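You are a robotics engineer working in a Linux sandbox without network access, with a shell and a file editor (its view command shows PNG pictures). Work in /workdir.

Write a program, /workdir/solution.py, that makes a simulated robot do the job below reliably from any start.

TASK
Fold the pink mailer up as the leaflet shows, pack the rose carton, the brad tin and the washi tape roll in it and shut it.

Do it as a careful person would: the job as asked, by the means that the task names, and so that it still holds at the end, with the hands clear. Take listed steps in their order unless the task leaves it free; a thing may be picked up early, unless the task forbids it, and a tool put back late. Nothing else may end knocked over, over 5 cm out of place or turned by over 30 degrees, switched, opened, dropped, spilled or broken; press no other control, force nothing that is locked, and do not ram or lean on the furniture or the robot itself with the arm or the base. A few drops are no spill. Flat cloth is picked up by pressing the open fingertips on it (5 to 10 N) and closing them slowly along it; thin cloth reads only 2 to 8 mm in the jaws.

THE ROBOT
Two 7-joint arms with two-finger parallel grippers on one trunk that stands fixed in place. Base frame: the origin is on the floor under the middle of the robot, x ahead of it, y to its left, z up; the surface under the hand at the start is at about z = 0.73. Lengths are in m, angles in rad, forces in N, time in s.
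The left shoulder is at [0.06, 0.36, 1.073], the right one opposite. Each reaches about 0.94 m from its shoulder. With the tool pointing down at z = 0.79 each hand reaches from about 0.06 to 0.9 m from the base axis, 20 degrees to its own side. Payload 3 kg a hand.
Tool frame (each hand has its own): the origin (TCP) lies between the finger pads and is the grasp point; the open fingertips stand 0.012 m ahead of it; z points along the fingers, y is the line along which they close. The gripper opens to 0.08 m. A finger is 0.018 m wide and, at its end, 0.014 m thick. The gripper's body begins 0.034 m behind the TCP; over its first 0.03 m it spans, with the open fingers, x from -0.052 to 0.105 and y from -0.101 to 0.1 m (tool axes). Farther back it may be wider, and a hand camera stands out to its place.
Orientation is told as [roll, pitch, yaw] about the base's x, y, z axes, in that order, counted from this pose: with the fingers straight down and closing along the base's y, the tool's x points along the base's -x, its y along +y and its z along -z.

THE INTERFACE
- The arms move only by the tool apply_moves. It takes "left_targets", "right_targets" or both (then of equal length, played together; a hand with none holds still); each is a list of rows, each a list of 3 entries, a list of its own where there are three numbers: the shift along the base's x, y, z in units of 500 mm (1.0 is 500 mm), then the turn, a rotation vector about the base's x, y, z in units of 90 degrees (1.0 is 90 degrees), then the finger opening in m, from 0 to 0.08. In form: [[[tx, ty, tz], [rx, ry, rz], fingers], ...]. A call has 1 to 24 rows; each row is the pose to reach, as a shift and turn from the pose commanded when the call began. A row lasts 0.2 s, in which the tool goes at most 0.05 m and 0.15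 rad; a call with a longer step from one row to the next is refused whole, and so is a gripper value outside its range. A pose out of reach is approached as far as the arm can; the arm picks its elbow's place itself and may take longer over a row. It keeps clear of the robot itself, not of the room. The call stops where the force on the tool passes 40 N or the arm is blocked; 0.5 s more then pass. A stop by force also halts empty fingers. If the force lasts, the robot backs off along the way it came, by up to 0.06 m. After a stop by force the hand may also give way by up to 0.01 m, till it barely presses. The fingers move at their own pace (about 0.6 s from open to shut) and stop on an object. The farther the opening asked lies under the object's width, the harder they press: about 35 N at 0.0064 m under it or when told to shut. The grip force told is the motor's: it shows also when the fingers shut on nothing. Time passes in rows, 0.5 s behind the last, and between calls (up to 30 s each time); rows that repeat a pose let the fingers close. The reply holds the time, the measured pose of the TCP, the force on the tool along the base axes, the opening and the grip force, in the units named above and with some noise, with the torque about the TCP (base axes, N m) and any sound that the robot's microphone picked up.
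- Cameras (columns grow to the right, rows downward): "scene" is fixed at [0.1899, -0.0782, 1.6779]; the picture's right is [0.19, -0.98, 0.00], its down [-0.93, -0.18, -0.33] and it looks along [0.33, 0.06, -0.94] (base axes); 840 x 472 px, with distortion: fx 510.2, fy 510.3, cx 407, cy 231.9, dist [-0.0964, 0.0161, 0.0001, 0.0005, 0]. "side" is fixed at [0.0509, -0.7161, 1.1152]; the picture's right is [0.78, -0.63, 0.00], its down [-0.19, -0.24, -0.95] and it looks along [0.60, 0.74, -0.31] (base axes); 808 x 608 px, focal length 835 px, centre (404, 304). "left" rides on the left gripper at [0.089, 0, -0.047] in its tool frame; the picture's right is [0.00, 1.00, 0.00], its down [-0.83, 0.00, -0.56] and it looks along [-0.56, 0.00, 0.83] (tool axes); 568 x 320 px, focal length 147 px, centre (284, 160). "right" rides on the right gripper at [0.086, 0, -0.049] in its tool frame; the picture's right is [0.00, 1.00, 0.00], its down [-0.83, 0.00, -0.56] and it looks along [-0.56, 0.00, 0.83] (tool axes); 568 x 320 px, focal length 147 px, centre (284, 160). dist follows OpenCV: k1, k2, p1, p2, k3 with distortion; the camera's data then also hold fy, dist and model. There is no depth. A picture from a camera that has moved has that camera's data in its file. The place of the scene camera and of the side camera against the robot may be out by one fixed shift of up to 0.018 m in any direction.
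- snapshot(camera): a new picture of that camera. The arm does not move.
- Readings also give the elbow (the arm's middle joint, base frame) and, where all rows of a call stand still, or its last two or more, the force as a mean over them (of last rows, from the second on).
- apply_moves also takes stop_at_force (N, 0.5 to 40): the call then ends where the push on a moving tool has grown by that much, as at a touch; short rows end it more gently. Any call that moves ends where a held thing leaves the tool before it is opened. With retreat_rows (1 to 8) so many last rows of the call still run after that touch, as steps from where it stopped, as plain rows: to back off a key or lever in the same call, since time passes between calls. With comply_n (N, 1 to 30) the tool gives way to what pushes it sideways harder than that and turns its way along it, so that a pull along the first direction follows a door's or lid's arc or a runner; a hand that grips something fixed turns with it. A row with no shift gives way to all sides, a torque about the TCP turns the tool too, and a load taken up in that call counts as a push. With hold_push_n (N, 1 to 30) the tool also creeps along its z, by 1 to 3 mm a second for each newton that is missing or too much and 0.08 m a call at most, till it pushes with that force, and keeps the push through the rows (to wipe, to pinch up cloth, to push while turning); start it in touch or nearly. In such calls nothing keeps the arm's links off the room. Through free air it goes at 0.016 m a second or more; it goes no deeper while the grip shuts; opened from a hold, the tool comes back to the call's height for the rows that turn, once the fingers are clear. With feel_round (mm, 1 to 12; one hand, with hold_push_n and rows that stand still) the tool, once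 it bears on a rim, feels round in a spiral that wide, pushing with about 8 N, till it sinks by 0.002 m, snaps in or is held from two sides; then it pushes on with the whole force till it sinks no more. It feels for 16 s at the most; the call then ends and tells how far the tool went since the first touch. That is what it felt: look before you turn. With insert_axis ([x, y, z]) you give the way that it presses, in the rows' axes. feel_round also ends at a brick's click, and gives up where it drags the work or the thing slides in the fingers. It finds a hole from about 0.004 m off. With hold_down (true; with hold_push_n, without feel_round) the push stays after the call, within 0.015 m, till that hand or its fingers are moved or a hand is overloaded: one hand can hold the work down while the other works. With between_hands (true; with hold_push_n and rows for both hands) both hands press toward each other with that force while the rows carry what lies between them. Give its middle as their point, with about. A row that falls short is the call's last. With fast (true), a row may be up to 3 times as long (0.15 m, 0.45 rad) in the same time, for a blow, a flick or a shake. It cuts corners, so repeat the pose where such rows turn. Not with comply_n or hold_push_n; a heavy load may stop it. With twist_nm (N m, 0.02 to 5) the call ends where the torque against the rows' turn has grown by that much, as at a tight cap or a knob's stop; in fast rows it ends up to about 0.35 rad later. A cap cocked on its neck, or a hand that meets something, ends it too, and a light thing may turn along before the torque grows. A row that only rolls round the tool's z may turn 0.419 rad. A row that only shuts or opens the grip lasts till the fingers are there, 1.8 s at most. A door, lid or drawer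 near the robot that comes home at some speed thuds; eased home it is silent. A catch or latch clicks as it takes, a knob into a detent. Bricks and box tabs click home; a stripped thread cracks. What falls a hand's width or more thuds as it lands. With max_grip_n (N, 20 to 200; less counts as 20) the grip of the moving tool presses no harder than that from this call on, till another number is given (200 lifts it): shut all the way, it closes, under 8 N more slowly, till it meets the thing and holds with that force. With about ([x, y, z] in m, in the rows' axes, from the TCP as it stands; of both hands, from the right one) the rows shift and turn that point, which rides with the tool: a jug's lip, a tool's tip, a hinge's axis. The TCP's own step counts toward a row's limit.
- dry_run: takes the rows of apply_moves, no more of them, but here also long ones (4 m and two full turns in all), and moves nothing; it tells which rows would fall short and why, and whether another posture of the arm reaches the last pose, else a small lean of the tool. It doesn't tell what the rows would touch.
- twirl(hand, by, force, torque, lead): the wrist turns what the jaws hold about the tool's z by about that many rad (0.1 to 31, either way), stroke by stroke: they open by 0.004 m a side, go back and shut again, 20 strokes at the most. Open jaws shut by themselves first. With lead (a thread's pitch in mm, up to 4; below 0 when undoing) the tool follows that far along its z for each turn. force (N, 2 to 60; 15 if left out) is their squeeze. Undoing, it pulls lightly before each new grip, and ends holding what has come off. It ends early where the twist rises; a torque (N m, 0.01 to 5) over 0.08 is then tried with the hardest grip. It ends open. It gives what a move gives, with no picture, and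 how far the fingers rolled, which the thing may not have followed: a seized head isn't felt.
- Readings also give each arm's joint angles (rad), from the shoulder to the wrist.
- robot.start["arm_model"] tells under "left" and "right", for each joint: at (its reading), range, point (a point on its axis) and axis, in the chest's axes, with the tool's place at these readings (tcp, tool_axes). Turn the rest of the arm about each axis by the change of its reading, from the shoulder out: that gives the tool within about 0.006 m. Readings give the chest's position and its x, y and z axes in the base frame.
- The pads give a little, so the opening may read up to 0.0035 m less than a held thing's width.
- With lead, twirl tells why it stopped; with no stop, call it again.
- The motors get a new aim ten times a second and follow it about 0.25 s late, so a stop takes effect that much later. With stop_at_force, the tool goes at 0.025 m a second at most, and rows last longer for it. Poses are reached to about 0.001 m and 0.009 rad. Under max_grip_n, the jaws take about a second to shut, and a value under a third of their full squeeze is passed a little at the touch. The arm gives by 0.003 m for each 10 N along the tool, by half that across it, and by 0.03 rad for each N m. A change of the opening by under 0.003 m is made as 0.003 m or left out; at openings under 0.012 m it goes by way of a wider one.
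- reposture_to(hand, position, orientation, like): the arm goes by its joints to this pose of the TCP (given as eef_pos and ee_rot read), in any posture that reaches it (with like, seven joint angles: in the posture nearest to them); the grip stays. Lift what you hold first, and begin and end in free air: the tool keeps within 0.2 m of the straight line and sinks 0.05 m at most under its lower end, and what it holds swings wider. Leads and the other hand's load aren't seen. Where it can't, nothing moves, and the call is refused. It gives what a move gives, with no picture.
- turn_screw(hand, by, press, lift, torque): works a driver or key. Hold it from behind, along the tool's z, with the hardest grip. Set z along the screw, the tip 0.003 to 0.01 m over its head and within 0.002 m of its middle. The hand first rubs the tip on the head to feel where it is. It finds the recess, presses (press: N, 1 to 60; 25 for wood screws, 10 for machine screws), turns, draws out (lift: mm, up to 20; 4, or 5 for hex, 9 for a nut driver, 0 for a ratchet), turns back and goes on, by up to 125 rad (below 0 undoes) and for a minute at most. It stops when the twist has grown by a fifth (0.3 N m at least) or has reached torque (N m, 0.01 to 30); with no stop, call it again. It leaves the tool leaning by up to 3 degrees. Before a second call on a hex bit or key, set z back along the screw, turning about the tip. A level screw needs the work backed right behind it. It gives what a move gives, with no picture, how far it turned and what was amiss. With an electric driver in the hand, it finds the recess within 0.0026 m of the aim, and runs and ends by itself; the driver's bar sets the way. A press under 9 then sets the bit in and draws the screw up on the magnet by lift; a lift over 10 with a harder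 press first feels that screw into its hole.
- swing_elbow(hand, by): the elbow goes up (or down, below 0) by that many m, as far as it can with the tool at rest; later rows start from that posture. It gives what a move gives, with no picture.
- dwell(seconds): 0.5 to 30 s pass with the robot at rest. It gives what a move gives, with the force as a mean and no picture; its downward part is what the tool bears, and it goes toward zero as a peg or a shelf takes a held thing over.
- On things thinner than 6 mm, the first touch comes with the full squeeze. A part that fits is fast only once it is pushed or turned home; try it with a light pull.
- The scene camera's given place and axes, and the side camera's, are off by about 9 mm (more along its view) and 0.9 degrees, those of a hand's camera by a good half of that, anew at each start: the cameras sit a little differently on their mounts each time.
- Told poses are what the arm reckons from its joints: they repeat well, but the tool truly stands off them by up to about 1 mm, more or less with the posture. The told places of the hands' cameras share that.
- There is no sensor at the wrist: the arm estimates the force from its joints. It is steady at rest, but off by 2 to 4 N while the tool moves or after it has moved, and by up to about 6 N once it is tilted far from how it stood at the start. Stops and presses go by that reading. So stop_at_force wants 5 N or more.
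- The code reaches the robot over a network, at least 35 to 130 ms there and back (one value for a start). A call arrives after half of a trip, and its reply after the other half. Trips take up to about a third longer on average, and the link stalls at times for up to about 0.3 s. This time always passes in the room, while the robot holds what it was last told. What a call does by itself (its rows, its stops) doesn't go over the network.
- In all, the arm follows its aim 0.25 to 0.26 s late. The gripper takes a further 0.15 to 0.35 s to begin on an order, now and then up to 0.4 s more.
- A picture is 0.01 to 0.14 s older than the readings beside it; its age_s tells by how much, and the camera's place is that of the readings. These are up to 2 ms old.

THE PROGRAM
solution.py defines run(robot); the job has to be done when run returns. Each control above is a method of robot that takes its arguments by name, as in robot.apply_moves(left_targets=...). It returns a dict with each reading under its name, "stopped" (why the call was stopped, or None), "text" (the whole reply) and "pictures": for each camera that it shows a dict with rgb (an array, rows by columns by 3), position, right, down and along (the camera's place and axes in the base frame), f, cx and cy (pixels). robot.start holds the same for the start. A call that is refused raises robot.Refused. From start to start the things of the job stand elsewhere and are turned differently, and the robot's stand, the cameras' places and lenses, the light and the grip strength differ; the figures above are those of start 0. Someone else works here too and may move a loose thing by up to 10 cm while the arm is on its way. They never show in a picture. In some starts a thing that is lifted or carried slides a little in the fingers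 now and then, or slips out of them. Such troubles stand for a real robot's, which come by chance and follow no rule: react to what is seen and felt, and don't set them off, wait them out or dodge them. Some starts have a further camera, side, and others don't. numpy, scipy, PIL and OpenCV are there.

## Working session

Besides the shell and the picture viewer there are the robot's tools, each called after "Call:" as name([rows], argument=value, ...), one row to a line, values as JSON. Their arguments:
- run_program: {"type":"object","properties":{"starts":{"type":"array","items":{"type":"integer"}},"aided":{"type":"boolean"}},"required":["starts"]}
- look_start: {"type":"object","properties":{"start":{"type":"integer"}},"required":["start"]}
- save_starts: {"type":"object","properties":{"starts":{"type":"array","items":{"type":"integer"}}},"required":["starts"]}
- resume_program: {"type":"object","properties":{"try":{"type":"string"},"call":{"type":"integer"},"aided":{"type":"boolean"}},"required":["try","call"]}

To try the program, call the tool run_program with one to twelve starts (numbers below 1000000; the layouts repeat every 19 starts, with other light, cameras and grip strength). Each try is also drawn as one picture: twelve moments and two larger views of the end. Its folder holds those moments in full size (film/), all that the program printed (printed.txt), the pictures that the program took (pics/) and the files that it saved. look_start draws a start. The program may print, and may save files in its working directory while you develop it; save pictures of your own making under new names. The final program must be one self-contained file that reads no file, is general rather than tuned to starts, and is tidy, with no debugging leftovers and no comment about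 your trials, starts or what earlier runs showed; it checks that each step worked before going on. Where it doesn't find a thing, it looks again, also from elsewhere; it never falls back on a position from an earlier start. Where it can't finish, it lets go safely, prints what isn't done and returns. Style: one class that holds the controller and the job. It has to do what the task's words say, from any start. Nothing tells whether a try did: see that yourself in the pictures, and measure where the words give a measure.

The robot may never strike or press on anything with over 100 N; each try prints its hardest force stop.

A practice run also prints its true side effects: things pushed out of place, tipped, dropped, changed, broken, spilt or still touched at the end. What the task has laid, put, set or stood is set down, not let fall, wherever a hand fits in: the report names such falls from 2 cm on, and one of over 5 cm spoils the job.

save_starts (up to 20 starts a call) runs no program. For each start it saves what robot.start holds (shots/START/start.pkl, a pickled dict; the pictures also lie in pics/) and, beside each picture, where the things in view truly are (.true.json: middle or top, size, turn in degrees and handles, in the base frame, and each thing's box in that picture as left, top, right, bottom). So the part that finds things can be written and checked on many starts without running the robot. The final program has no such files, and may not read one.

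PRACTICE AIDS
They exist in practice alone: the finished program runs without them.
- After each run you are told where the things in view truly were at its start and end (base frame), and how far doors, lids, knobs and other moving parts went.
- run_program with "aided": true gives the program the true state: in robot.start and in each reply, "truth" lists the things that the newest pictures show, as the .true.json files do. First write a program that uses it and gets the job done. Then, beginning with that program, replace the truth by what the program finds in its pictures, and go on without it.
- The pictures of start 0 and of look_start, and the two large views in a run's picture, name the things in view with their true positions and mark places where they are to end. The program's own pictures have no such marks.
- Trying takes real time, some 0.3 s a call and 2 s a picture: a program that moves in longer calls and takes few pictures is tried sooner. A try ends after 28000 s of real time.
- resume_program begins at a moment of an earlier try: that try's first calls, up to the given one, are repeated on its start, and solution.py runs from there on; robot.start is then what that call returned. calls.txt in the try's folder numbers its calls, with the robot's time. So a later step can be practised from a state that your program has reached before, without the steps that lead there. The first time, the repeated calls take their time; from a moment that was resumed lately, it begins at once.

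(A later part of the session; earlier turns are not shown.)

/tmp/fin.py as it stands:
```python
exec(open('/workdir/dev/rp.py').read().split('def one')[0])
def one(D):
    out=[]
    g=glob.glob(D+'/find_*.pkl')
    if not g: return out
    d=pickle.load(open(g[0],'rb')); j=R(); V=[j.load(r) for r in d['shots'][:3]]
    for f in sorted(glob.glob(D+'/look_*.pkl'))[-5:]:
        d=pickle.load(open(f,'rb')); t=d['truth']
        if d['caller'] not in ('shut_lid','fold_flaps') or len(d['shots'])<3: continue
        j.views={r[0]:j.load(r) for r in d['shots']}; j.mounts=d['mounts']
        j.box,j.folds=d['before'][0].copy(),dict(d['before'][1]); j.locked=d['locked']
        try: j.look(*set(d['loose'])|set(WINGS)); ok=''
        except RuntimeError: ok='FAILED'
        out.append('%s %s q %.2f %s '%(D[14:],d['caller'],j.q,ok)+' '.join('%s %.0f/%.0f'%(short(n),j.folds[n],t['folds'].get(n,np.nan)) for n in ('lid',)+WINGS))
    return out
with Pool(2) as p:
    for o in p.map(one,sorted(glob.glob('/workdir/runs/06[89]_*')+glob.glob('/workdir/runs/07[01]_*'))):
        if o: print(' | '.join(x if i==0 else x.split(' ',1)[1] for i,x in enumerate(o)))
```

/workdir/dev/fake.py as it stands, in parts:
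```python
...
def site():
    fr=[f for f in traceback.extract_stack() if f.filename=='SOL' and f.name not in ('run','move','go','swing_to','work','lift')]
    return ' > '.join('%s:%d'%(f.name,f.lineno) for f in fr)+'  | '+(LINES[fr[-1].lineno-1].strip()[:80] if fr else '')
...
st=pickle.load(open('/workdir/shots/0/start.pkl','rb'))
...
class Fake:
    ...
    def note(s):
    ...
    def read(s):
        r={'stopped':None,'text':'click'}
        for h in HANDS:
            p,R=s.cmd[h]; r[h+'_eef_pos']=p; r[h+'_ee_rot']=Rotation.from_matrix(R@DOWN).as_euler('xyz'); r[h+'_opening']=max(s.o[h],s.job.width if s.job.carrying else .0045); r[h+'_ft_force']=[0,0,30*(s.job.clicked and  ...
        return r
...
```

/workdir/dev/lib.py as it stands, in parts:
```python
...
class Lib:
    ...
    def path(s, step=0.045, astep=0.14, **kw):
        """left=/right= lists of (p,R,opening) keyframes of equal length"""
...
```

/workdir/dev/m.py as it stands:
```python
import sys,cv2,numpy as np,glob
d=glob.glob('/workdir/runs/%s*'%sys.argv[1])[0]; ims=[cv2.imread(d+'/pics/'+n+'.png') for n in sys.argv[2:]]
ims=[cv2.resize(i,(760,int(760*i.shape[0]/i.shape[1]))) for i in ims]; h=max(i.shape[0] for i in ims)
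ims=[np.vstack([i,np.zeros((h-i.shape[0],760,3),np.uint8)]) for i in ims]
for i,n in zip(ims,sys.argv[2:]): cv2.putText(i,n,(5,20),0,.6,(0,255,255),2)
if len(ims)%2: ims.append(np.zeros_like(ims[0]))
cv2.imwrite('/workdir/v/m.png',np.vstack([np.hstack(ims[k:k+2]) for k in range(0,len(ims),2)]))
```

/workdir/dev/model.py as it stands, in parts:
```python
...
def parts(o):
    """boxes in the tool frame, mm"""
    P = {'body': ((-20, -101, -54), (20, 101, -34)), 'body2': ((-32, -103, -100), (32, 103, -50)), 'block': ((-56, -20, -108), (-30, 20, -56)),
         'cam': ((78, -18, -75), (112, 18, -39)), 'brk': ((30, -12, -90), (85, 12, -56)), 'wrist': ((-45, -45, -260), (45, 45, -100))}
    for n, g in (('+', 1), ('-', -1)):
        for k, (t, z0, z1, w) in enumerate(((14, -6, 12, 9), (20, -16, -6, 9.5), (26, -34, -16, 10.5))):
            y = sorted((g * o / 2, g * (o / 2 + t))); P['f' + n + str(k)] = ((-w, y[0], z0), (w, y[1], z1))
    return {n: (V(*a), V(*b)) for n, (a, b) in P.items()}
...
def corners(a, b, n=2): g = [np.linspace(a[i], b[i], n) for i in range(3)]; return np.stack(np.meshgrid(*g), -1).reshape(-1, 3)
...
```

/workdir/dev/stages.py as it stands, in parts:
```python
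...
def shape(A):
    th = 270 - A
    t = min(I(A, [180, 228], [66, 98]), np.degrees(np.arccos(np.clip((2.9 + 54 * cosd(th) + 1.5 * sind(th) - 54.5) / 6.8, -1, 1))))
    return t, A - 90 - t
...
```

```bash
cd /workdir; cat dev/fake.py; echo ------; cat dev/geo.py | head -60; echo ------; cat dev/fin.py; echo -----; cat /tmp/m.py
```

```text
"""kinematics-only stand-in: python3 dev/fake.py x y  -> joint margins, hand gaps, extents per stage"""
import sys, glob, pickle, numpy as np
sys.path.insert(0,'/workdir/dev')
SRC=''.join(open(f).read() for f in sorted(glob.glob('/workdir/src/[1-7]*.py'))); LINES=SRC.split('\n')
exec(compile(SRC,'SOL','exec'))
import traceback
def site():
    fr=[f for f in traceback.extract_stack() if f.filename=='SOL' and f.name not in ('run','move','go','swing_to','work','lift')]
    return ' > '.join('%s:%d'%(f.name,f.lineno) for f in fr)+'  | '+(LINES[fr[-1].lineno-1].strip()[:80] if fr else '')
import kin, model
np.set_printoptions(precision=2,suppress=True,linewidth=200)
st=pickle.load(open('/workdir/shots/0/start.pkl','rb'))
ZS=(8,28,65) if 'E' not in sys.argv else (100,130)
class Fake:
    class Refused(Exception): pass
    def __init__(s):
        s.start=st; s.q={h:np.array(st[h+'_joint angles']) for h in HANDS}; s.o={h:.08 for h in HANDS}; s.cmd={h:kin.ARM[h].fk(s.q[h])[:2] for h in HANDS}; s.reset(); s.t=0
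    def reset(s): s.st=dict(marg=(9,),arm=9,hand=999,err=0,ext={}); s.warn={}
    def note(s):
        P={}
        for h in HANDS:
            m=kin.margin(h,s.q[h])
            if m.min()<s.st['marg'][0]: s.st['marg']=(round(float(m.min()),2),h,int(m.argmin())+1)
            if m.min()<.15: k=('j%d %s'%(m.argmin()+1,h),site()); s.warn[k]=min(s.warn.get(k,9),m.min())
            p,R=s.cmd[h]; p=(p-[0,0,.73])*1000; P[h]=(p,R,np.vstack([model.corners(a,b,5) for a,b in model.parts(s.o[h]*1000).values()])@R.T+p)
            if s.job.box is not None:
                for z in ZS:
                    Q=P[h][2]; Q=Q[Q[:,2]<z][:,:2]-s.job.box[:2]
                    if len(Q): s.st['ext'][z]=np.maximum(s.st['ext'].get(z,-999),[-Q[:,0].min(),Q[:,0].max(),Q[:,1].max(),-Q[:,1].min()])
        if s.job.box is not None:
            for h in HANDS:
                pts=s.job.arm_at(h,s.q[h])[2]; pts=(pts-[0,0,.73])*1000
                W=np.vstack([P[h][2]]+[pts[5]+60*np.array([1,0,-.577])/1.155]); W=W[W[:,2]<280]
                if len(W):
                    d=(W[:,0]-s.job.box[0]-.577*W[:,2]).max()
                    if d>s.st.get('leaf',(-999,))[0]: s.st['leaf']=(round(d),site())
        g=kin.armgap(s.q['left'],s.q['right']); s.st['arm']=min(s.st['arm'],g)
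        if g<.04: k=('arm',site()); s.warn[k]=min(s.warn.get(k,99),g*1000)
        Q=(P['left'][2]-P['right'][0])@P['right'][1]; g=min(model.sdf(Q,a,b).min() for a,b in model.parts(s.o['right']*1000).values()); s.st['hand']=min(s.st['hand'],g)
        if g<25: k=('hand',site()); s.warn[k]=min(s.warn.get(k,99),g)
    def read(s):
        r={'stopped':None,'text':'click'}
        for h in HANDS:
            p,R=s.cmd[h]; r[h+'_eef_pos']=p; r[h+'_ee_rot']=Rotation.from_matrix(R@DOWN).as_euler('xyz'); r[h+'_opening']=max(s.o[h],s.job.width if s.job.carrying else .0045); r[h+'_ft_force']=[0,0,30*(s.job.clicked and p[2]<.752)]; r[h+'_grasp_force']=0
        return r
    def apply_moves(s,**k):
        c0=dict(s.cmd); hs=[h for h in HANDS if h+'_targets' in k]; N=len(k[hs[0]+'_targets']); assert N<=24; s.t+=N*.2+.6
        if 'max_grip_n' in k: s.job.carrying=k['max_grip_n']<100
        for i in range(N):
            for h in hs:
                t,w,o=k[h+'_targets'][i]; p=c0[h][0]+np.array(t)*.5; R=Rotation.from_rotvec(np.array(w)*np.pi/2).as_matrix()@c0[h][1]
                assert np.linalg.norm(p-s.cmd[h][0])<.05 and np.linalg.norm(turn_between(R,s.cmd[h][1]))<.15
                s.cmd[h]=(p,R); s.o[h]=o; s.q[h],e=kin.ARM[h].ik(p,R,s.q[h]); s.st['err']=max(s.st['err'],e)
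            if i%3==0 or i==N-1: s.note()
        return s.read()
    def reposture_to(s,hand,position,orientation,like):
        q0=s.q[hand]; R=Rotation.from_euler('xyz',orientation).as_matrix()@DOWN; q1,e=kin.ARM[hand].ik(np.array(position),R,np.array(like)); s.st['err']=max(s.st['err'],e); s.t+=3
        for t in np.linspace(0,1,6): s.q[hand]=q0+(q1-q0)*t; s.cmd[hand]=kin.ARM[hand].fk(s.q[hand])[:2]; s.note()
        if 'Q' in sys.argv: print('   Q',hand,q1,np.array(like),site()[:40])
        if np.abs(q1-q0).max()>2.6: print('   big swing',hand,q1-q0)
        return s.read()
class J(MailerPacker):
    carrying=False
    def look(s,*a,**k): pass
    def picture(s,c): pass
    def press_down(s,hand,n,reach,step=1.): s.lift(hand,-3); return True
    def meet_edge(s,hand,pose,way): s.go(hand,[pose])
    def free_spot(s,wish,near,far,left,right,nearest=0): return vec(max(X,wish[0]) if X>490 else (X if far>220 else wish[0]), np.clip(wish[1],YR+right,YL-left))
    def packing_spot(s):
        p=super().packing_spot(); a=[float(a[1:]) for a in sys.argv[7:] if a[0]=='p']
        if a: p[0]=a[0]
        return p
    def spot_things(s,middle,size):
        if size==200 and getattr(s,'n',0)>=3: s.things['washi tape roll']=vec(*s.world((vec(-3,-26,0),DOWN,0))[0][:2],0,3)
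        elif size==200:
            s.n=getattr(s,'n',0)+1; n=list(THINGS)[s.n-1]; s.things[n]=vec(*s.world((vec(*(STOWING[n]['goal'] if s.n>1 else (-38,20)),0),DOWN,0))[0][:2],0,3)
        else:
            for i,n in enumerate(THINGS):
                if n not in s.things: s.things[n]=vec(s.board[0],s.board[1]+90*(1-i),CY,6)
    def pick_up(s,name): s.width=THINGS[name][1]/1000; return super().pick_up(name)
    def lower(s,hand,pose): s.move({hand:[pose]},step=5); return 0
    def find_blank(s):
        for h in HANDS: s.swing_to(h,s.vantage(h,(470,-130),170,300),40)
        s.box=vec(X0,Y0,YAW); s.board=vec(X+80,YL+130)
        for turn in (65,0,-65): s.move({h:[s.vantage(h,s.box,130,220,turn)] for h in HANDS})
        s.rep('find')
    def rep(s,what):
        r=s.robot; print('%-26s t=%3.0f'%(what,r.t),s.box.round(),r.st['marg'],'arm %.0f hand %.0f err %.0f'%(r.st['arm']*1000,r.st['hand'],r.st['err']*1000),{z:v.astype(int).tolist() for z,v in r.st['ext'].items()} if EXT else '')
        if 'L' in sys.argv: print('      leaflet',r.st.get('leaf'))
        for k,v in r.warn.items(): print('      !',k[0],'%.2f'%v,k[1])
        r.reset()
    what=None
    def next_step(s):
        if s.what: s.rep(s.what)
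        s.k=getattr(s,'k',0)+1
        if N and s.k>N[0]: raise SystemExit
        step=super().next_step(); s.what=step and step[0]; return step
    def shut_lid(s):
        super().shut_lid(); s.lid_home=True
        if "F" in sys.argv and not hasattr(s,"failed"): s.failed=1; s.folds.update(lid=50,tuck=28)
X,YL,YR,X0,Y0,YAW=map(float,sys.argv[1:7]); EXT='e' in sys.argv or 'E' in sys.argv; N=[int(a[1:]) for a in sys.argv[7:] if a[0]=='n']
CY=float(([a[1:] for a in sys.argv[7:] if a[0]=='c']+[40])[0]); f=Fake(); f.job=J(f); f.job.run()
------
def mir(P, sx=1, sy=1): return [(x * sx, y * sy) for x, y in P]
EAR = [(80, 53.5), (125, 54), (125, 87.5), (102, 102.5), (80, 102.5)]
WING = [(72, 108), (85, 112), (97, 120), (107, 132), (114, 150), (114, 182), (72, 198)]
PAN = {'base': (None, None, None, [(-83.2, -51.5), (83.2, -51.5), (83.2, 51.5), (-83.2, 51.5)]),
       'front': ('base', (0, -51.5), (0, -1), [(-80, -51.5), (-80, -104), (80, -104), (80, -51.5)]),
       'back': ('base', (0, 51.5), (0, 1), [(-80, 51.5), (-80, 104.4), (80, 104.4), (80, 51.5)]),
       'lid': ('back', (0, 104.4), (0, 1), [(-72, 104.4), (-72, 204), (72, 204), (72, 104.4)]),
       'tuck': ('lid', (0, 204), (0, 1), [(-69, 204), (-69, 232), (-63, 245), (-50, 250), (50, 250), (63, 245), (69, 232), (69, 204)])}
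for n, g in (('L', -1), ('R', 1)):
    PAN['fear' + n] = ('front', (80 * g, 0), (g, 0), mir(EAR, g, -1)); PAN['bear' + n] = ('back', (80 * g, 0), (g, 0), mir(EAR, g))
    PAN['wing' + n] = ('lid', (72 * g, 0), (g, 0), mir(WING, g))
    PAN['outer' + n] = ('base', (83.2 * g, 0), (g, 0), mir([(83.2, -50), (136.2, -50), (136.2, 50), (83.2, 50)], g))
    PAN['top' + n] = ('outer' + n, (136.2 * g, 0), (g, 0), mir([(136.2, -49), (143, -48), (143, 48), (136.2, 49)], g))
    PAN['inner' + n] = ('top' + n, (143 * g, 0), (g, 0), mir([(143, -47.5), (194, -45.5), (194, -8), (197, -8), (197, 8), (194, 8), (194, 45.5), (143, 47.5)], g))
def frames(A):
    F = {}
    for n, (par, o, d, _) in PAN.items():
        if par is None: F[n] = (np.eye(3), np.zeros(3)); continue
        Q = rod(np.cross(V(*d, 0), V(0, 0, 1)), np.radians(A.get(n, 0))); p = V(*o, 1.5); R, t = F[par]; F[n] = (R @ Q, t + R @ (p - Q @ p))
    return F
------
"""offline helpers for runs of the final build: Fin(RUN).views(n...) loads pics by number; calibrate() redoes find_blank"""
exec(open('/workdir/dev/off.py').read())
import os
from PIL import Image
CAM=np.array([[0,1,0],[-.83,0,-.56],[-.56,0,.83]]); CAM/=np.linalg.norm(CAM,axis=1,keepdims=True)
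class Fin(Off):
    def __init__(s,run):
        super().__init__(); s.D='/workdir/runs/'+run
        s.pics={int(os.path.basename(p)[:3]):p for p in glob.glob(s.D+'/pics/*.png') if '/000_' not in p}; s.order=sorted(s.pics)
    def shot(s,n):
        p=s.pics[n]; d=json.load(open(p[:-3]+'json')); d['rgb']=cv2.imencode('.png',np.array(Image.open(p).convert('RGB')))[1].tobytes(); return os.path.basename(p)[4:-4],d
    def tool(s,n,opening=80):
        c,d=s.shot(n); A=np.array([d['right'],d['down'],d['along']]); R=Rotation.from_matrix(A.T@CAM).as_matrix()
        return (vec(*d['position'])-vec(0,0,.73))*1000-R@(vec(89,0,-47) if c=='left' else vec(86,0,-49)),R,opening
    def views(s,*ns,openings=(80,80)):
        hands={s.shot(n)[0]:s.tool(n,openings[s.shot(n)[0]=='right']) for n in ns if s.shot(n)[0] in HANDS}
        return [s.load((*s.shot(n),hands)) for n in ns]
    def calibrate(s):
        o=s.order; V=s.views(*o[:3]); s.box=s.match_blank(V)
        for i in (3,5,7): V+=s.views(*o[i:i+2])
        s.search_shape(V[3:],(),16); return s.fit_model(V,{},CAMERAS,(12,8,8,5,3,2,2))
    def picture(s,c): return s.now[c]
    def fit_model(s,*a,**k): s.q=super().fit_model(*a,**k); return s.q
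    def see(s,n,*loose,openings=(80,80),**k):
        i=s.order.index(n); s.now={v['camera']:v for v in s.views(*s.order[i:i+3],openings=openings)}
        try: s.look(*loose,**k)
        except RuntimeError: print('FAILED')
        print(n,'q %.2f'%s.q,s.box,{k:round(s.folds[k]) for k in ('front','back','lid','tuck',*WINGS)})
-----
import sys,cv2,numpy as np
D=sys.argv[1]; names=sys.argv[2:]
ims=[]
for n in names:
    im=cv2.imread('/workdir/runs/%s/pics/%s.png'%(D,n))
    if 'scene' in n:
        im=cv2.resize(im,(568,320))
    else:
        h,w=im.shape[:2]; im=cv2.resize(im[h//2-110:h//2+70,w//2-160:w//2+160],(568,320),interpolation=cv2.INTER_CUBIC)
    cv2.putText(im,n,(5,20),0,.7,(255,255,255),2); ims.append(im)
while len(ims)%3: ims.append(ims[0]*0)
cv2.imwrite('/tmp/w.png',np.vstack([np.hstack(ims[i:i+3]) for i in range(0,len(ims),3)]))
```

```bash
cd /workdir; for d in 073_start156 077_start163 078_start167; do echo "## $d"; grep -n -A9 'raise the front wall' runs/$d/log.txt | head -14 | cut -c1-220; done
```

```text
## 073_start156
5:== #37 t=49 raise the front wall
6-  #44 t=56 raise_front 0.3s q=0.88  [ 515. -210. -180.]  moved [-0.1 -0.2 -0. ] err [0.2 0.4 0. ] | fro 0 | 
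7-   #66 STOP stopped in row 17 (right hand): the force on the tool passed its limit at 40 N (the readings are from after the stop); the commanded pose is now the m [raise_front:967]
8:While trying to raise the front wall: stopped in row 17 (right hand): the force on the tool passed its limit at 40 N (the readings are from after the stop); the commanded pose is now the measured one
9-   peek trouble #69 [ 1.8 -3.4  1. ] 0 fro 135 [-1.  0.  4.] [ 0. -2.  2.]
10-   #71 STOP stopped in row 8 (right hand): the force on the tool passed its limit at 40 N (the readings are from after the stop); the commanded pose is now the me [recover:1691 recover:1504 let_go:1500]
11-  #81 t=108 recover 0.7s q=0.90  [ 523. -235. -176.]  moved [  7.8 -25.4   4. ] err [ 0.2 -0.1 -0. ] | fro 72 bac -0 lid 0 | 
12-== #85 t=113 raise the back wall
13-  #90 t=117 hold_front 0.4s q=0.93  [ 523. -235. -176.]  moved [-0.2  0.1  0. ] err [ 0.3 -0.2  0. ] | fro 72 | 
14-  #97 t=124 carry 0.3s q=0.84  [ 515. -210. -180.]  moved [0. 0. 0.] err [ 0.1 -0.3 -0.3] |  | 
15-  #106 t=135 raise_back 0.3s q=0.89  [ 515. -210. -180.]  moved [-0.1  0.3  0.3] err [-0.3 -0.1 -0.1] |  | 
16-   #127 STOP stopped in row 9 (left hand): the force on the tool passed its limit at 40 N (the readings are from after the stop); the commanded pose is now the mea [raise_back:1037 prop_lid:998]
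17-While trying to raise the back wall: stopped in row 9 (left hand): the force on the tool passed its limit at 40 N (the readings are from after the stop); the commanded pose is now the measured one
## 077_start163
6:== #37 t=49 raise the front wall
7-  #44 t=57 raise_front 0.3s q=0.86  [ 484. -184. -180.]  moved [-0.3  1.  -0.2] err [ 0.1 -0.5  0.2] | fro -0 | 
8-   #67 STOP stopped in row 17 (right hand): the force on the tool passed its limit at 48 N (the readings are from after the stop); the commanded pose is now the m [raise_front:969 _fine:1749]
9:While trying to raise the front wall: stopped in row 17 (right hand): the force on the tool passed its limit at 48 N (the readings are from after the stop); the commanded pose is now the measured one
10-   peek trouble #70 [ 1.9 -3.   0.8] 0  [-1. -1.  3.] [ 0. -3. -0.]
11-  #82 t=109 recover 0.6s q=0.96  [ 489. -201. -176.]  moved [  4.9 -16.    3.8] err [-0.3 -0.7 -0.3] | fro 73 bac -0 lid 0 | fro 73-26
12:== #86 t=113 raise the front wall
13-  #93 t=120 raise_front 0.3s q=0.88  [ 489. -201. -176.]  moved [0.3 0.7 0.3] err [-0.6 -0.6 -0.3] | fro 73 | 
14-  #114 t=156 raise_front 0.3s q=0.93  [ 489. -202. -176.]  moved [ 0.6 -0.4  0.3] err [-0.5 -0.1  0. ] | fro 80 | 
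15-== #114 t=156 raise the back wall
16-  #119 t=161 hold_front 0.3s q=0.90  [ 489. -202. -176.]  moved [ 0.5  0.1 -0. ] err [-0.5  0.  -0. ] | fro 80 | 
17-  #126 t=168 carry 0.3s q=0.89  [ 486. -140. -180.]  moved [1. 0. 0.] err [-0.6 -0.8 -0. ] |  | 
18-  #135 t=180 raise_back 0.3s q=0.93  [ 486. -140. -180.]  moved [0.6 0.8 0. ] err [-0.2 -0.3 -0. ] |  | 
19-  #159 t=214 measure 0.3s q=0.78  [ 486. -140. -180.]  moved [0.2 0.8 0. ] err [-0.1 -0.9 -0.1] |  | 
## 078_start167
9:== #38 t=60 raise the front wall
10-  #45 t=68 raise_front 0.3s q=0.83  [ 484. -220. -180.]  moved [0.4 0.2 0.3] err [-0.4  0.1 -0.3] | fro -0 | 
11-   #66 STOP stopped in row 18 (right hand): the force on the tool passed its limit at 44 N (the readings are from after the stop); the commanded pose is now the m [raise_front:969 _fine:1755]
12:While trying to raise the front wall: stopped in row 18 (right hand): the force on the tool passed its limit at 44 N (the readings are from after the stop); the commanded pose is now the measured one
13-   peek trouble #69 [ 1.4 -4.1  0.3] 0  [-0.  4.  1.] [-2.  1. -1.]
14-  #81 t=120 recover 0.5s q=0.92  [ 487. -234. -178.]  moved [  3.4 -14.1   2.3] err [-0.  -0.  -0.1] | fro 76 bac 0 lid -0 | fro 76-29 LFear -6+6 RFear -3+4
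15:== #85 t=125 raise the front wall
16-  #92 t=132 raise_front 0.3s q=0.81  [ 487. -234. -178.]  moved [0.  0.  0.1] err [-0.  -0.2 -0.1] | fro 76 | LFear -6+5
17-  #112 t=169 raise_front 0.3s q=0.91  [ 487. -234. -178.]  moved [0.  0.2 0.1] err [ 0.4 -0.3  0.1] | fro 82 | fro 82-4 LFear -11+4
18-== #112 t=169 raise the back wall
19-  #117 t=172 raise_back 0.2s q=0.90  [ 487. -234. -178.]  moved [-0.4  0.3 -0.1] err [ 0.5 -0.6  0. ] |  | 
20-  #145 t=212 measure 0.3s q=0.93  [ 488. -235. -178.]  moved [ 0.5 -0.4 -0. ] err [-0.5 -0.1  0.1] |  | 
21-  #158 t=235 measure 0.5s q=0.92  [ 488. -235. -178.]  moved [ 0.5 -0.4 -0. ] err [-0.2 -0.4  0. ] | bac 27 | fro 82-4
22-  #178 t=277 raise_back 0.5s q=0.85  [ 483. -239. -175.]  moved [-4.8 -3.6  3. ] err [ 0.5 -0.4 -0.3] | bac 81 lid -40 | 
```

```bash
cd /workdir; sed -n 1,60p dev/model.py; python3 dev/fake.py 480 180 -450 480 -60 -120 n4 2>&1 | cut -c1-200
```

```text
import numpy as np, cv2, sys
sys.path.insert(0, '/workdir/dev')
from kin import rod, rx, ry, rz, R0
def V(*a): return np.array(a, float)
def mir(P, sx=1, sy=1): return [(x * sx, y * sy) for x, y in P]
EAR = [(80, 53.5), (125, 54), (125, 87.5), (102, 102.5), (80, 102.5)]
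WING = [(72, 108), (85, 112), (97, 120), (107, 132), (114, 150), (114, 182), (72, 198)]
PAN = {'base': (None, None, None, [(-83.2, -51.5), (83.2, -51.5), (83.2, 51.5), (-83.2, 51.5)]),
       'front': ('base', (0, -51.5), (0, -1), [(-80, -51.5), (-80, -104), (80, -104), (80, -51.5)]),
       'back': ('base', (0, 51.5), (0, 1), [(-80, 51.5), (-80, 104.4), (80, 104.4), (80, 51.5)]),
       'lid': ('back', (0, 104.4), (0, 1), [(-72, 104.4), (-72, 204), (72, 204), (72, 104.4)]),
       'tuck': ('lid', (0, 204), (0, 1), [(-69, 204), (-69, 232), (-63, 245), (-50, 250), (50, 250), (63, 245), (69, 232), (69, 204)])}
for n, g in (('L', -1), ('R', 1)):
    PAN['fear' + n] = ('front', (80 * g, 0), (g, 0), mir(EAR, g, -1)); PAN['bear' + n] = ('back', (80 * g, 0), (g, 0), mir(EAR, g))
    PAN['wing' + n] = ('lid', (72 * g, 0), (g, 0), mir(WING, g))
    PAN['outer' + n] = ('base', (83.2 * g, 0), (g, 0), mir([(83.2, -50), (136.2, -50), (136.2, 50), (83.2, 50)], g))
    PAN['top' + n] = ('outer' + n, (136.2 * g, 0), (g, 0), mir([(136.2, -49), (143, -48), (143, 48), (136.2, 49)], g))
    PAN['inner' + n] = ('top' + n, (143 * g, 0), (g, 0), mir([(143, -47.5), (194, -45.5), (194, -8), (197, -8), (197, 8), (194, 8), (194, 45.5), (143, 47.5)], g))
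def frames(A):
    F = {}
    for n, (par, o, d, _) in PAN.items():
        if par is None: F[n] = (np.eye(3), np.zeros(3)); continue
        Q = rod(np.cross(V(*d, 0), V(0, 0, 1)), np.radians(A.get(n, 0))); p = V(*o, 1.5); R, t = F[par]; F[n] = (R @ Q, t + R @ (p - Q @ p))
    return F
def samples(poly, d=3.):
    P = np.array(poly, float); out = []
    for a, b in zip(P, np.roll(P, -1, 0)): n = int(np.linalg.norm(b - a) / 1.5) + 1; out += [a + (b - a) * k / n for k in range(n)]
    c = P.astype(np.float32)
    out += [(x, y) for x in np.arange(P[:, 0].min(), P[:, 0].max(), d) for y in np.arange(P[:, 1].min(), P[:, 1].max(), d) if cv2.pointPolygonTest(c, (float(x), float(y)), False) > 0]
    return np.c_[np.array(out), np.full(len(out), 1.5)]
SAM = {n: samples(p[3]) for n, p in PAN.items()}
def cloud(A): return {n: SAM[n] @ R.T + t for n, (R, t) in frames(A).items()}
def parts(o):
    """boxes in the tool frame, mm"""
    P = {'body': ((-20, -101, -54), (20, 101, -34)), 'body2': ((-32, -103, -100), (32, 103, -50)), 'block': ((-56, -20, -108), (-30, 20, -56)),
         'cam': ((78, -18, -75), (112, 18, -39)), 'brk': ((30, -12, -90), (85, 12, -56)), 'wrist': ((-45, -45, -260), (45, 45, -100))}
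    for n, g in (('+', 1), ('-', -1)):
        for k, (t, z0, z1, w) in enumerate(((14, -6, 12, 9), (20, -16, -6, 9.5), (26, -34, -16, 10.5))):
            y = sorted((g * o / 2, g * (o / 2 + t))); P['f' + n + str(k)] = ((-w, y[0], z0), (w, y[1], z1))
    return {n: (V(*a), V(*b)) for n, (a, b) in P.items()}
def sdf(P, a, b): q = np.abs(P - (a + b) / 2) - (b - a) / 2; return np.linalg.norm(np.maximum(q, 0), axis=1) + np.minimum(q.max(1), 0)
def corners(a, b, n=2): g = [np.linspace(a[i], b[i], n) for i in range(3)]; return np.stack(np.meshgrid(*g), -1).reshape(-1, 3)
def gaps(p, R, o, A, others=()):
    out = {}; C = cloud(A) if isinstance(A, dict) and 'base' not in A else A; H = parts(o)
    for n, P in C.items():
        Q = (P - p) @ R
        for m, (a, b) in H.items(): k = (m[:2] if m[0] == 'f' else m, n); out[k] = min(out.get(k, 1e9), sdf(Q, a, b).min() - 1.5)
    for m, (a, b) in H.items():
        k = (m[:2] if m[0] == 'f' else m, 'table'); out[k] = min(out.get(k, 1e9), (corners(a, b) @ R.T + p)[:, 2].min())
    for p2, R2, o2 in others:
        Q = (np.vstack([corners(a, b, 8) for a, b in parts(o2).values()]) @ R2.T + p2 - p) @ R
        for m, (a, b) in H.items(): k = (m[:2] if m[0] == 'f' else m, 'hand'); out[k] = min(out.get(k, 1e9), sdf(Q, a, b).min())
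    return out
def report(g, lim=8): return ' '.join('%s/%s %.0f' % (*k, v) for k, v in sorted(g.items(), key=lambda kv: kv[1]) if v < lim)
def draw(items, fn, sc=1.3):
    """items: list of (A, [(p,R,o)...]); three views each"""
    rows = []
    for A, hands in items:
        row = []
        for ax in ((0, 1), (0, 2), (1, 2)):
find                       t= 15 [ 480.  -60. -120.] (0.21, 'right', 4) arm 228 hand 99 err 0 
turn the blank             t= 43 [ 480.  -60. -180.] (0.28, 'right', 4) arm 120 hand 99 err 0 
raise the front wall       t= 92 [ 480.  -60. -180.] (0.46, 'right', 4) arm 51 hand 3 err 0 
      ! hand 24.12 raise_front:961 > feel_table:803  | self.move({hand: settling(pose, 1.2) for hand, pose in poses.items()}, step=30)
      ! hand 17.29 raise_front:962  | self.meet_edge('left', by_edge(51, low), vec(0, 1, 0))
      ! hand 9.10 raise_front:964  | self.go('left', arc + [by_edge(48, 47), by_edge(70, 50)])
      ! hand 3.46 raise_front:968  | self.go('left', [pushing(angle) for angle in angles] + [by_face(50, 130)])
raise the back wall        t=186 [ 480.  -60. -180.] (0.37, 'right', 4) arm 103 hand 18 err 0 
      ! hand 22.81 raise_back:1046  | self.go('right', [hauling(a) for a in sweep(back, 145, 3) + [145] * 2]
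      ! hand 17.76 raise_back:1048 > let_up:822  | self.lift(hand, 18, step=4)
      ! hand 18.24 raise_back:1049  | self.go('left', [shifted(hold, y=-10, z=45), shifted(hold, y=-130, z=110)])
fold the right ears in     t=234 [495. -60. -90.] (0.32, 'right', 4) arm 35 hand -5 err 0 
      ! hand -4.97 fold_ears:1083  | self.go(hand, [at_back(angle) for angle in sweep(-20, 170, 6) + [170] * 3 + swee
      ! arm 35.22 fold_ears:1083  | self.go(hand, [at_back(angle) for angle in sweep(-20, 170, 6) + [170] * 3 + swee
      ! hand 23.47 fold_ears:1084  | self.go(hand, [shifted(at_back(75, 6), z=70), shifted(at_front(-20, 6), z=70), a
      ! hand 17.08 fold_ears:1085  | self.go(hand, [at_front(angle) for angle in sweep(-20, 171, 6) + [171] * 3 + swe
```

View /workdir/runs/079_start180/film/02_109s.png

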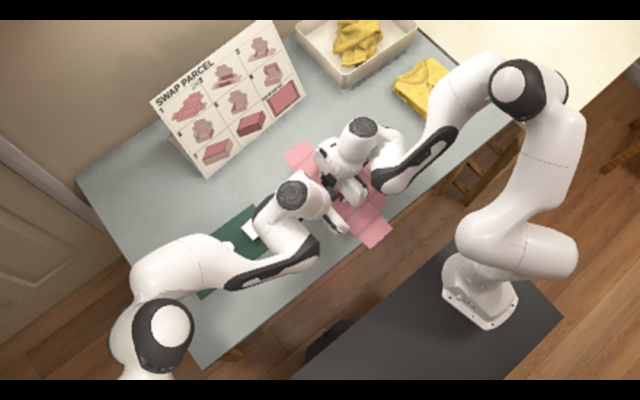

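```bash
cd /workdir; python3 - <<'E'
s=open('dev/fake.py').read()
old=s[s.index("        Q=(P['left'][2]-P['right'][0])"):s.index("    def read(s):")]
new='''        best=(999,)
        if np.linalg.norm(P['left'][0]-P['right'][0])<330:
          for a_,b_ in (('left','right'),('right','left')):
            PB=model.parts(s.o[b_]*1000)
            for n1,(a1,b1) in model.parts(s.o[a_]*1000).items():
                Q=(model.corners(a1,b1,7)@P[a_][1].T+P[a_][0]-P[b_][0])@P[b_][1]
                for n2,(a2,b2) in PB.items():
                    g=model.sdf(Q,a2,b2).min()
                    if g<best[0]: best=(g,a_[0]+':'+n1+' '+b_[0]+':'+n2)
        g=best[0]; s.st['hand']=min(s.st['hand'],g)
        if g<25:
            k=('hand',site())
            if g<s.warn.get(k,99): s.warn[k]=g; s.who[k]=best[1]
'''
s=s.replace(old,new).replace("s.warn={}","s.warn={}; s.who={}").replace("'%.2f'%v,k[1])","'%.2f'%v,r.who.get(k,''),k[1])").replace("if i%3==0 or i==N-1: s.note()","if i%2==0 or i==N-1: s.note()")
open('dev/fake.py','w').write(s)
E
time python3 dev/fake.py 480 180 -450 480 -60 -120 F 2>&1 | cut -c1-190
```

```text
find                       t= 15 [ 480.  -60. -120.] (0.21, 'right', 4) arm 228 hand 99 err 0 
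turn the blank             t= 43 [ 480.  -60. -180.] (0.28, 'right', 4) arm 120 hand 99 err 0 
raise the front wall       t= 92 [ 480.  -60. -180.] (0.46, 'right', 4) arm 51 hand 3 err 0 
      ! hand 23.95 r:block l:body2 raise_front:961 > feel_table:803  | self.move({hand: settling(pose, 1.2) for hand, pose in poses.items()}, step=30)
      ! hand 16.66 r:block l:body2 raise_front:962  | self.meet_edge('left', by_edge(51, low), vec(0, 1, 0))
      ! hand 8.58 l:body2 r:block raise_front:964  | self.go('left', arc + [by_edge(48, 47), by_edge(70, 50)])
      ! hand 3.46 l:body2 r:block raise_front:968  | self.go('left', [pushing(angle) for angle in angles] + [by_face(50, 130)])
raise the back wall        t=186 [ 480.  -60. -180.] (0.37, 'right', 4) arm 103 hand 18 err 0 
      ! hand 22.68 r:f-0 l:body2 raise_back:1046  | self.go('right', [hauling(a) for a in sweep(back, 145, 3) + [145] * 2]
      ! hand 17.76 l:body2 r:f-0 raise_back:1048 > let_up:822  | self.lift(hand, 18, step=4)
      ! hand 18.12 r:body l:body2 raise_back:1049  | self.go('left', [shifted(hold, y=-10, z=45), shifted(hold, y=-130, z=110)])
fold the right ears in     t=234 [495. -60. -90.] (0.32, 'right', 4) arm 35 hand -5 err 0 
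      ! hand -4.81 l:block r:body2 fold_ears:1083  | self.go(hand, [at_back(angle) for angle in sweep(-20, 170, 6) + [170] * 3 + swee
      ! arm 35.22  fold_ears:1083  | self.go(hand, [at_back(angle) for angle in sweep(-20, 170, 6) + [170] * 3 + swee
      ! hand 23.47 l:block r:body2 fold_ears:1084  | self.go(hand, [shifted(at_back(75, 6), z=70), shifted(at_front(-20, 6), z=70), a
      ! hand 17.08 l:block r:body fold_ears:1085  | self.go(hand, [at_front(angle) for angle in sweep(-20, 171, 6) + [171] * 3 + swe
fold the left ears in      t=287 [ 495. -110.  -90.] (0.25, 'left', 6) arm 91 hand -5 err 0 
      ! hand -4.81 r:block l:body2 fold_ears:1083  | self.go(hand, [at_back(angle) for angle in sweep(-20, 170, 6) + [170] * 3 + swee
      ! hand 23.47 r:block l:body2 fold_ears:1084  | self.go(hand, [shifted(at_back(75, 6), z=70), shifted(at_front(-20, 6), z=70), a
      ! hand 17.08 r:block l:body fold_ears:1085  | self.go(hand, [at_front(angle) for angle in sweep(-20, 171, 6) + [171] * 3 + swe
raise the left wall        t=314 [ 495. -105.  -90.] (0.43, 'left', 4) arm 170 hand 45 err 0 
raise the right wall       t=356 [495. -60. -90.] (0.36, 'right', 4) arm 170 hand 45 err 0 
roll the right wall in     t=414 [495. -60. -90.] (0.4, 'right', 4) arm 103 hand 19 err 0 
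      ! hand 18.78 l:block r:body2 roll_side_in:1182  | self.go(hand, [tucking(heading) for heading in sweep(180, 248, 4) + sweep(248, 2
roll the left wall in      t=457 [ 495. -105.  -90.] (0.37, 'right', 4) arm 98 hand 2 err 0 
      ! hand 1.97 r:block l:body2 roll_side_in:1182  | self.go(hand, [tucking(heading) for heading in sweep(180, 248, 4) + sweep(248, 2
      ! hand 8.86 r:block l:body2 roll_side_in:1183 > seat:1157  | self.move({hand: jaws(self.aim[hand], 5.5, 5.5, 5.5, 9.5, 9.5, 9.5)})
      ! hand 8.86 r:block l:body2 roll_side_in:1183 > seat:1162  | self.lift(hand, -2 if push < 8 else -1)
      ! hand 8.86 r:block l:body2 roll_side_in:1190  | self.lift(hand, 9, step=3)
      ! hand 8.86 r:block l:body2 roll_side_in:1191  | self.move({hand: jaws(self.aim[hand], 22, 30, 30 if self.clicked else 55)})
      ! hand 8.86 r:block l:body2 roll_side_in:1193  | self.lift(hand, -4, step=2)
      ! hand 8.86 r:block l:body2 roll_side_in:1194  | self.press_down(hand, unloaded + 12, 7)
      ! hand 8.86 r:block l:body2 roll_side_in:1195  | self.lift(hand, 60, step=20)
      ! hand 10.88 r:block l:body roll_side_in:1200 > move_holder:836  | self.move({SIDES[-self.holder]: [self.world(pose, self.holder, self.grip_box) fo
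set the box out            t=466 [465. -60. -90.] (0.37, 'right', 4) arm 237 hand 191 err 0 
pack the rose carton       t=504 [465. -60. -90.] (0.41, 'right', 4) arm 75 hand 41 err 0 
pack the brad tin          t=530 [465. -60. -90.] (0.41, 'right', 4) arm 83 hand 31 err 0 
pack the washi tape roll   t=556 [465. -60. -90.] (0.41, 'right', 4) arm 86 hand 42 err 0 
fold the flaps             t=629 [465. -60. -90.] (0.25, 'right', 6) arm 86 hand 57 err 0 
shut the lid               t=697 [465. -60. -90.] (0.41, 'right', 4) arm 63 hand 2 err 0 
      ! hand 2.50 l:cam r:block shut_lid:1521 > tuck_in:1510  | self.go('right', [astride(46, 0, -92, 70), astride(46, 30, -94, 69), astride(46,
      ! hand 2.50 l:cam r:block shut_lid:1521 > tuck_in:1512  | self.go('right', [wedging(interp(a, (38, 114), (46, 54)), a) for a in [38] + swe
      ! hand 2.50 l:cam r:block shut_lid:1521 > tuck_in:1513  | self.go('right', [wedging(a, interp(a, (65, 70), (114, 108))) for a in sweep(54,
      ! hand 2.50 l:cam r:block shut_lid:1521 > tuck_in:1514  | self.go('right', [astride(71, 44, -44), astride(72, 50, -56), astride(74, 50, -7
      ! hand 2.50 l:cam r:block shut_lid:1521 > tuck_in:1515 > unpin_box:1463  | self.go('left', [self.on_wall(58)], -1, step=4)
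      ! hand 10.25 l:cam r:block shut_lid:1521 > tuck_in:1515 > unpin_box:1464  | self.go('left', [self.on_wall(62, 110)], -1, step=10)
      ! hand 12.63 l:body2 r:block shut_lid:1531 > stand_back:792  | self.swing_to(hand, self.vantage(hand, (max(self.box[0], 400), self.box[1])), 40
open the lid again         t=728 [465. -60. -90.] (0.41, 'right', 4) arm 145 hand 37 err 0 
shut the lid               t=774 [465. -60. -90.] (0.41, 'right', 4) arm 63 hand 2 err 0 
      ! hand 2.50 l:cam r:block shut_lid:1521 > tuck_in:1510  | self.go('right', [astride(46, 0, -92, 70), astride(46, 30, -94, 69), astride(46,
      ! hand 2.50 l:cam r:block shut_lid:1521 > tuck_in:1512  | self.go('right', [wedging(interp(a, (38, 114), (46, 54)), a) for a in [38] + swe
      ! hand 2.50 l:cam r:block shut_lid:1521 > tuck_in:1513  | self.go('right', [wedging(a, interp(a, (65, 70), (114, 108))) for a in sweep(54,
      ! hand 2.50 l:cam r:block shut_lid:1521 > tuck_in:1514  | self.go('right', [astride(71, 44, -44), astride(72, 50, -56), astride(74, 50, -7
      ! hand 2.50 l:cam r:block shut_lid:1521 > tuck_in:1515 > unpin_box:1463  | self.go('left', [self.on_wall(58)], -1, step=4)
      ! hand 10.25 l:cam r:block shut_lid:1521 > tuck_in:1515 > unpin_box:1464  | self.go('left', [self.on_wall(62, 110)], -1, step=10)
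      ! hand 12.63 l:body2 r:block shut_lid:1531 > stand_back:792  | self.swing_to(hand, self.vantage(hand, (max(self.box[0], 400), self.box[1])), 40
The mailer is folded, packed and shut.
real	0m25.933s
user	0m26.060s
sys	0m0.051s
```

```bash
cd /workdir; for s in 176 177 181 173; do echo "## $s"; ls runs/079_start$s/pics | grep 'scene.png' | head -24 | tr '\n' ' '; echo; awk '$1>60 && $1<260 {printf "%s%s ", ($4=="snapshot"?"S":$4=="reposture_to"?"R":""), ($4=="snapshot"?$1:int($2))}' runs/079_start$s/calls.txt; echo; done
```

```text
## 176
000_scene.png 010_scene.png 030_scene.png 045_scene.png 054_scene.png 070_scene.png 078_scene.png 120_scene.png 125_scene.png 156_scene.png 171_scene.png 184_scene.png 197_scene.png 206_scene.png 232_scene.png 241_scene.png 271_scene.png 276_scene.png 284_scene.png 299_scene.png 308_scene.png 316_scene.png 331_scene.png 337_scene.png 
91 S62 S63 S64 95 96 97 98 98 99 100 101 104 105 106 107 107 108 109 110 111 111 112 113 117 121 122 127 131 136 137 139 R141 142 R144 144 S97 S98 S99 R147 147 S102 S103 S104 151 152 153 154 155 155 156 R159 160 164 165 166 167 168 169 169 170 171 172 175 178 181 R184 185 S129 S130 S131 R187 189 190 192 196 200 204 206 R207 208 S142 S143 S144 R210 212 213 216 221 226 228 R230 231 S154 S155 S156 232 235 235 238 239 R241 241 R243 243 S166 S167 S168 R245 246 R247 248 R249 250 S175 S176 S177 254 255 256 256 257 258 R259 261 262 265 270 275 276 279 280 282 283 R285 286 R288 289 S199 S200 S201 R291 291 R292 293 R295 295 S208 S209 S210 300 300 301 302 303 303 R308 308 310 313 317 322 326 327 330 332 336 339 340 341 R342 343 R347 348 S235 S236 S237 R352 353 S240 S241 S242 355 357 358 363 364 S248 S249 S250 R366 367 370 375 380 383 388 393 395 
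## 177
000_scene.png 010_scene.png 030_scene.png 043_scene.png 052_scene.png 066_scene.png 074_scene.png 115_scene.png 120_scene.png 153_scene.png 168_scene.png 183_scene.png 196_scene.png 205_scene.png 233_scene.png 242_scene.png 273_scene.png 278_scene.png 286_scene.png 301_scene.png 310_scene.png 318_scene.png 333_scene.png 339_scene.png 
S61 S62 84 84 85 86 87 87 88 92 93 94 95 95 96 97 98 98 99 100 101 106 109 111 115 119 124 125 127 R129 130 R132 133 S94 S95 S96 R136 136 S99 S100 S101 140 141 142 143 144 144 145 R148 149 153 155 155 156 157 158 158 159 160 161 161 162 165 168 171 R173 175 S128 S129 S130 R176 178 179 182 186 189 193 195 R196 198 S141 S142 S143 R199 201 202 204 208 212 216 218 R219 221 S154 S155 S156 222 225 226 228 230 R232 233 R234 235 S166 S167 S168 R236 237 R238 239 R241 242 S175 S176 S177 246 247 248 248 249 250 R252 254 255 258 262 266 269 269 272 274 276 278 R280 281 R282 284 S200 S201 S202 R285 286 R287 287 R290 291 S209 S210 S211 295 296 296 297 298 299 299 300 R303 304 306 309 313 317 322 323 325 327 331 334 335 335 R336 337 R341 342 S238 S239 S240 R346 347 S243 S244 S245 349 351 353 357 358 S251 S252 S253 R360 361 364 369 375 377 
## 181
000_scene.png 010_scene.png 030_scene.png 046_scene.png 059_scene.png 075_scene.png 088_scene.png 103_scene.png 111_scene.png 124_scene.png 132_scene.png 171_scene.png 176_scene.png 206_scene.png 220_scene.png 233_scene.png 245_scene.png 254_scene.png 280_scene.png 289_scene.png 318_scene.png 323_scene.png 331_scene.png 346_scene.png 
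S61 S62 S63 R74 75 R76 77 R78 78 R79 80 82 S73 S74 S75 85 90 95 96 98 R100 101 R103 104 S85 S86 S87 R105 106 R107 108 109 S93 S94 S95 113 118 120 121 R124 125 R128 129 S104 S105 S106 R133 134 R136 137 S111 S112 S113 141 141 142 143 144 144 145 146 149 151 151 152 153 154 154 155 156 157 157 162 165 167 171 175 179 181 182 R184 185 R187 188 S145 S146 S147 R190 190 S150 S151 S152 195 195 196 197 198 R200 202 206 207 208 208 209 210 211 211 212 213 214 214 218 221 223 R225 227 S177 S178 S179 R228 230 231 234 238 241 245 247 R248 249 S190 S191 S192 R251 253 254 256 262 267 269 R270 271 S202 S203 S204 274 277 277 280 281 R283 283 R285 285 S214 S215 S216 R287 288 R288 289 R291 292 S223 S224 S225 296 297 297 298 299 300 R301 302 304 306 311 316 317 320 320 323 324 R326 327 R328 329 S247 S248 S249 R331 332 R332 333 R335 336 S256 S257 S258 340 
## 173
000_scene.png 010_scene.png 030_scene.png 045_scene.png 058_scene.png 071_scene.png 080_scene.png 094_scene.png 102_scene.png 139_scene.png 144_scene.png 174_scene.png 189_scene.png 207_scene.png 216_scene.png 235_scene.png 258_scene.png 263_scene.png 271_scene.png 286_scene.png 295_scene.png 303_scene.png 318_scene.png 323_scene.png 
S61 R81 81 R82 83 85 S67 S68 S69 89 95 96 98 R101 102 R105 107 S78 S79 S80 R111 112 R114 115 S85 S86 S87 119 120 121 122 123 123 124 125 128 130 131 131 132 133 134 135 139 143 144 149 153 157 159 160 R162 163 R165 166 S116 S117 S118 R168 169 S121 S122 S123 174 174 175 176 177 178 179 R181 183 187 188 189 190 191 192 192 193 194 195 198 201 204 R206 208 S148 S149 S150 R210 211 213 215 219 223 227 229 R230 231 S161 S162 S163 R236 237 239 243 244 247 248 250 252 R254 254 R259 260 S177 S178 S179 R262 263 R264 264 R266 267 S186 S187 S188 271 272 273 274 275 275 R277 278 280 282 287 292 294 R295 297 S204 S205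 S206 R301 302 304 307 311 315 319 321 322 325 329 331 332 333 R334 335 R339 340 S225 S226 S227 R345 346 S230 S231 S232 348 350 351 356 357 S238 S239 S240 R359 360 363 369 374 376 381 387 388 R392 393 S252 S253 S254 395 398 R400 402 R404 
```

```bash
cd /workdir; ls runs/079_start177/pics | grep png | sed -n 22,48p | tr '\n' ' '; cat > /tmp/m2.py <<'E'
import sys,cv2,numpy as np,glob,os
rows=[]
for a in sys.argv[1:]:
    D,ns=a.split(':'); ims=[]
    fs=sorted(glob.glob('/workdir/runs/%s/pics/*.png'%D))
    for n in ns.split(','):
        n,c=n[:-1],{'l':'left','r':'right'}[n[-1]]
        f=[f for f in fs if c in f and int(os.path.basename(f)[:3])<=int(n)][-1]
        im=cv2.imread(f); h,w=im.shape[:2]; im=cv2.resize(im[h//2-130:h//2+80,w//2-140:w//2+140],(400,300),interpolation=cv2.INTER_CUBIC)
        cv2.putText(im,D[-3:]+' '+os.path.basename(f)[:-4],(5,20),0,.6,(255,255,255),2); ims.append(im)
    rows.append(np.hstack(ims))
cv2.imwrite('/tmp/w.png',np.vstack(rows))
E
python3 /tmp/m2.py 079_start177:153r,168r,183r,196r 079_start176:156r,171r,184r,197r 079_start181:206r,220r,233r,245r 079_start173:174r,189r,207r,216r
```

```text
052_scene.png 064_left.png 065_right.png 066_scene.png 072_left.png 073_right.png 074_scene.png 113_left.png 114_right.png 115_scene.png 118_left.png 119_right.png 120_scene.png 151_left.png 152_right.png 153_scene.png 166_left.png 167_right.png 168_scene.png 181_left.png 182_right.png 183_scene.png 194_left.png 195_right.png 196_scene.png 203_left.png 204_right.png 
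```

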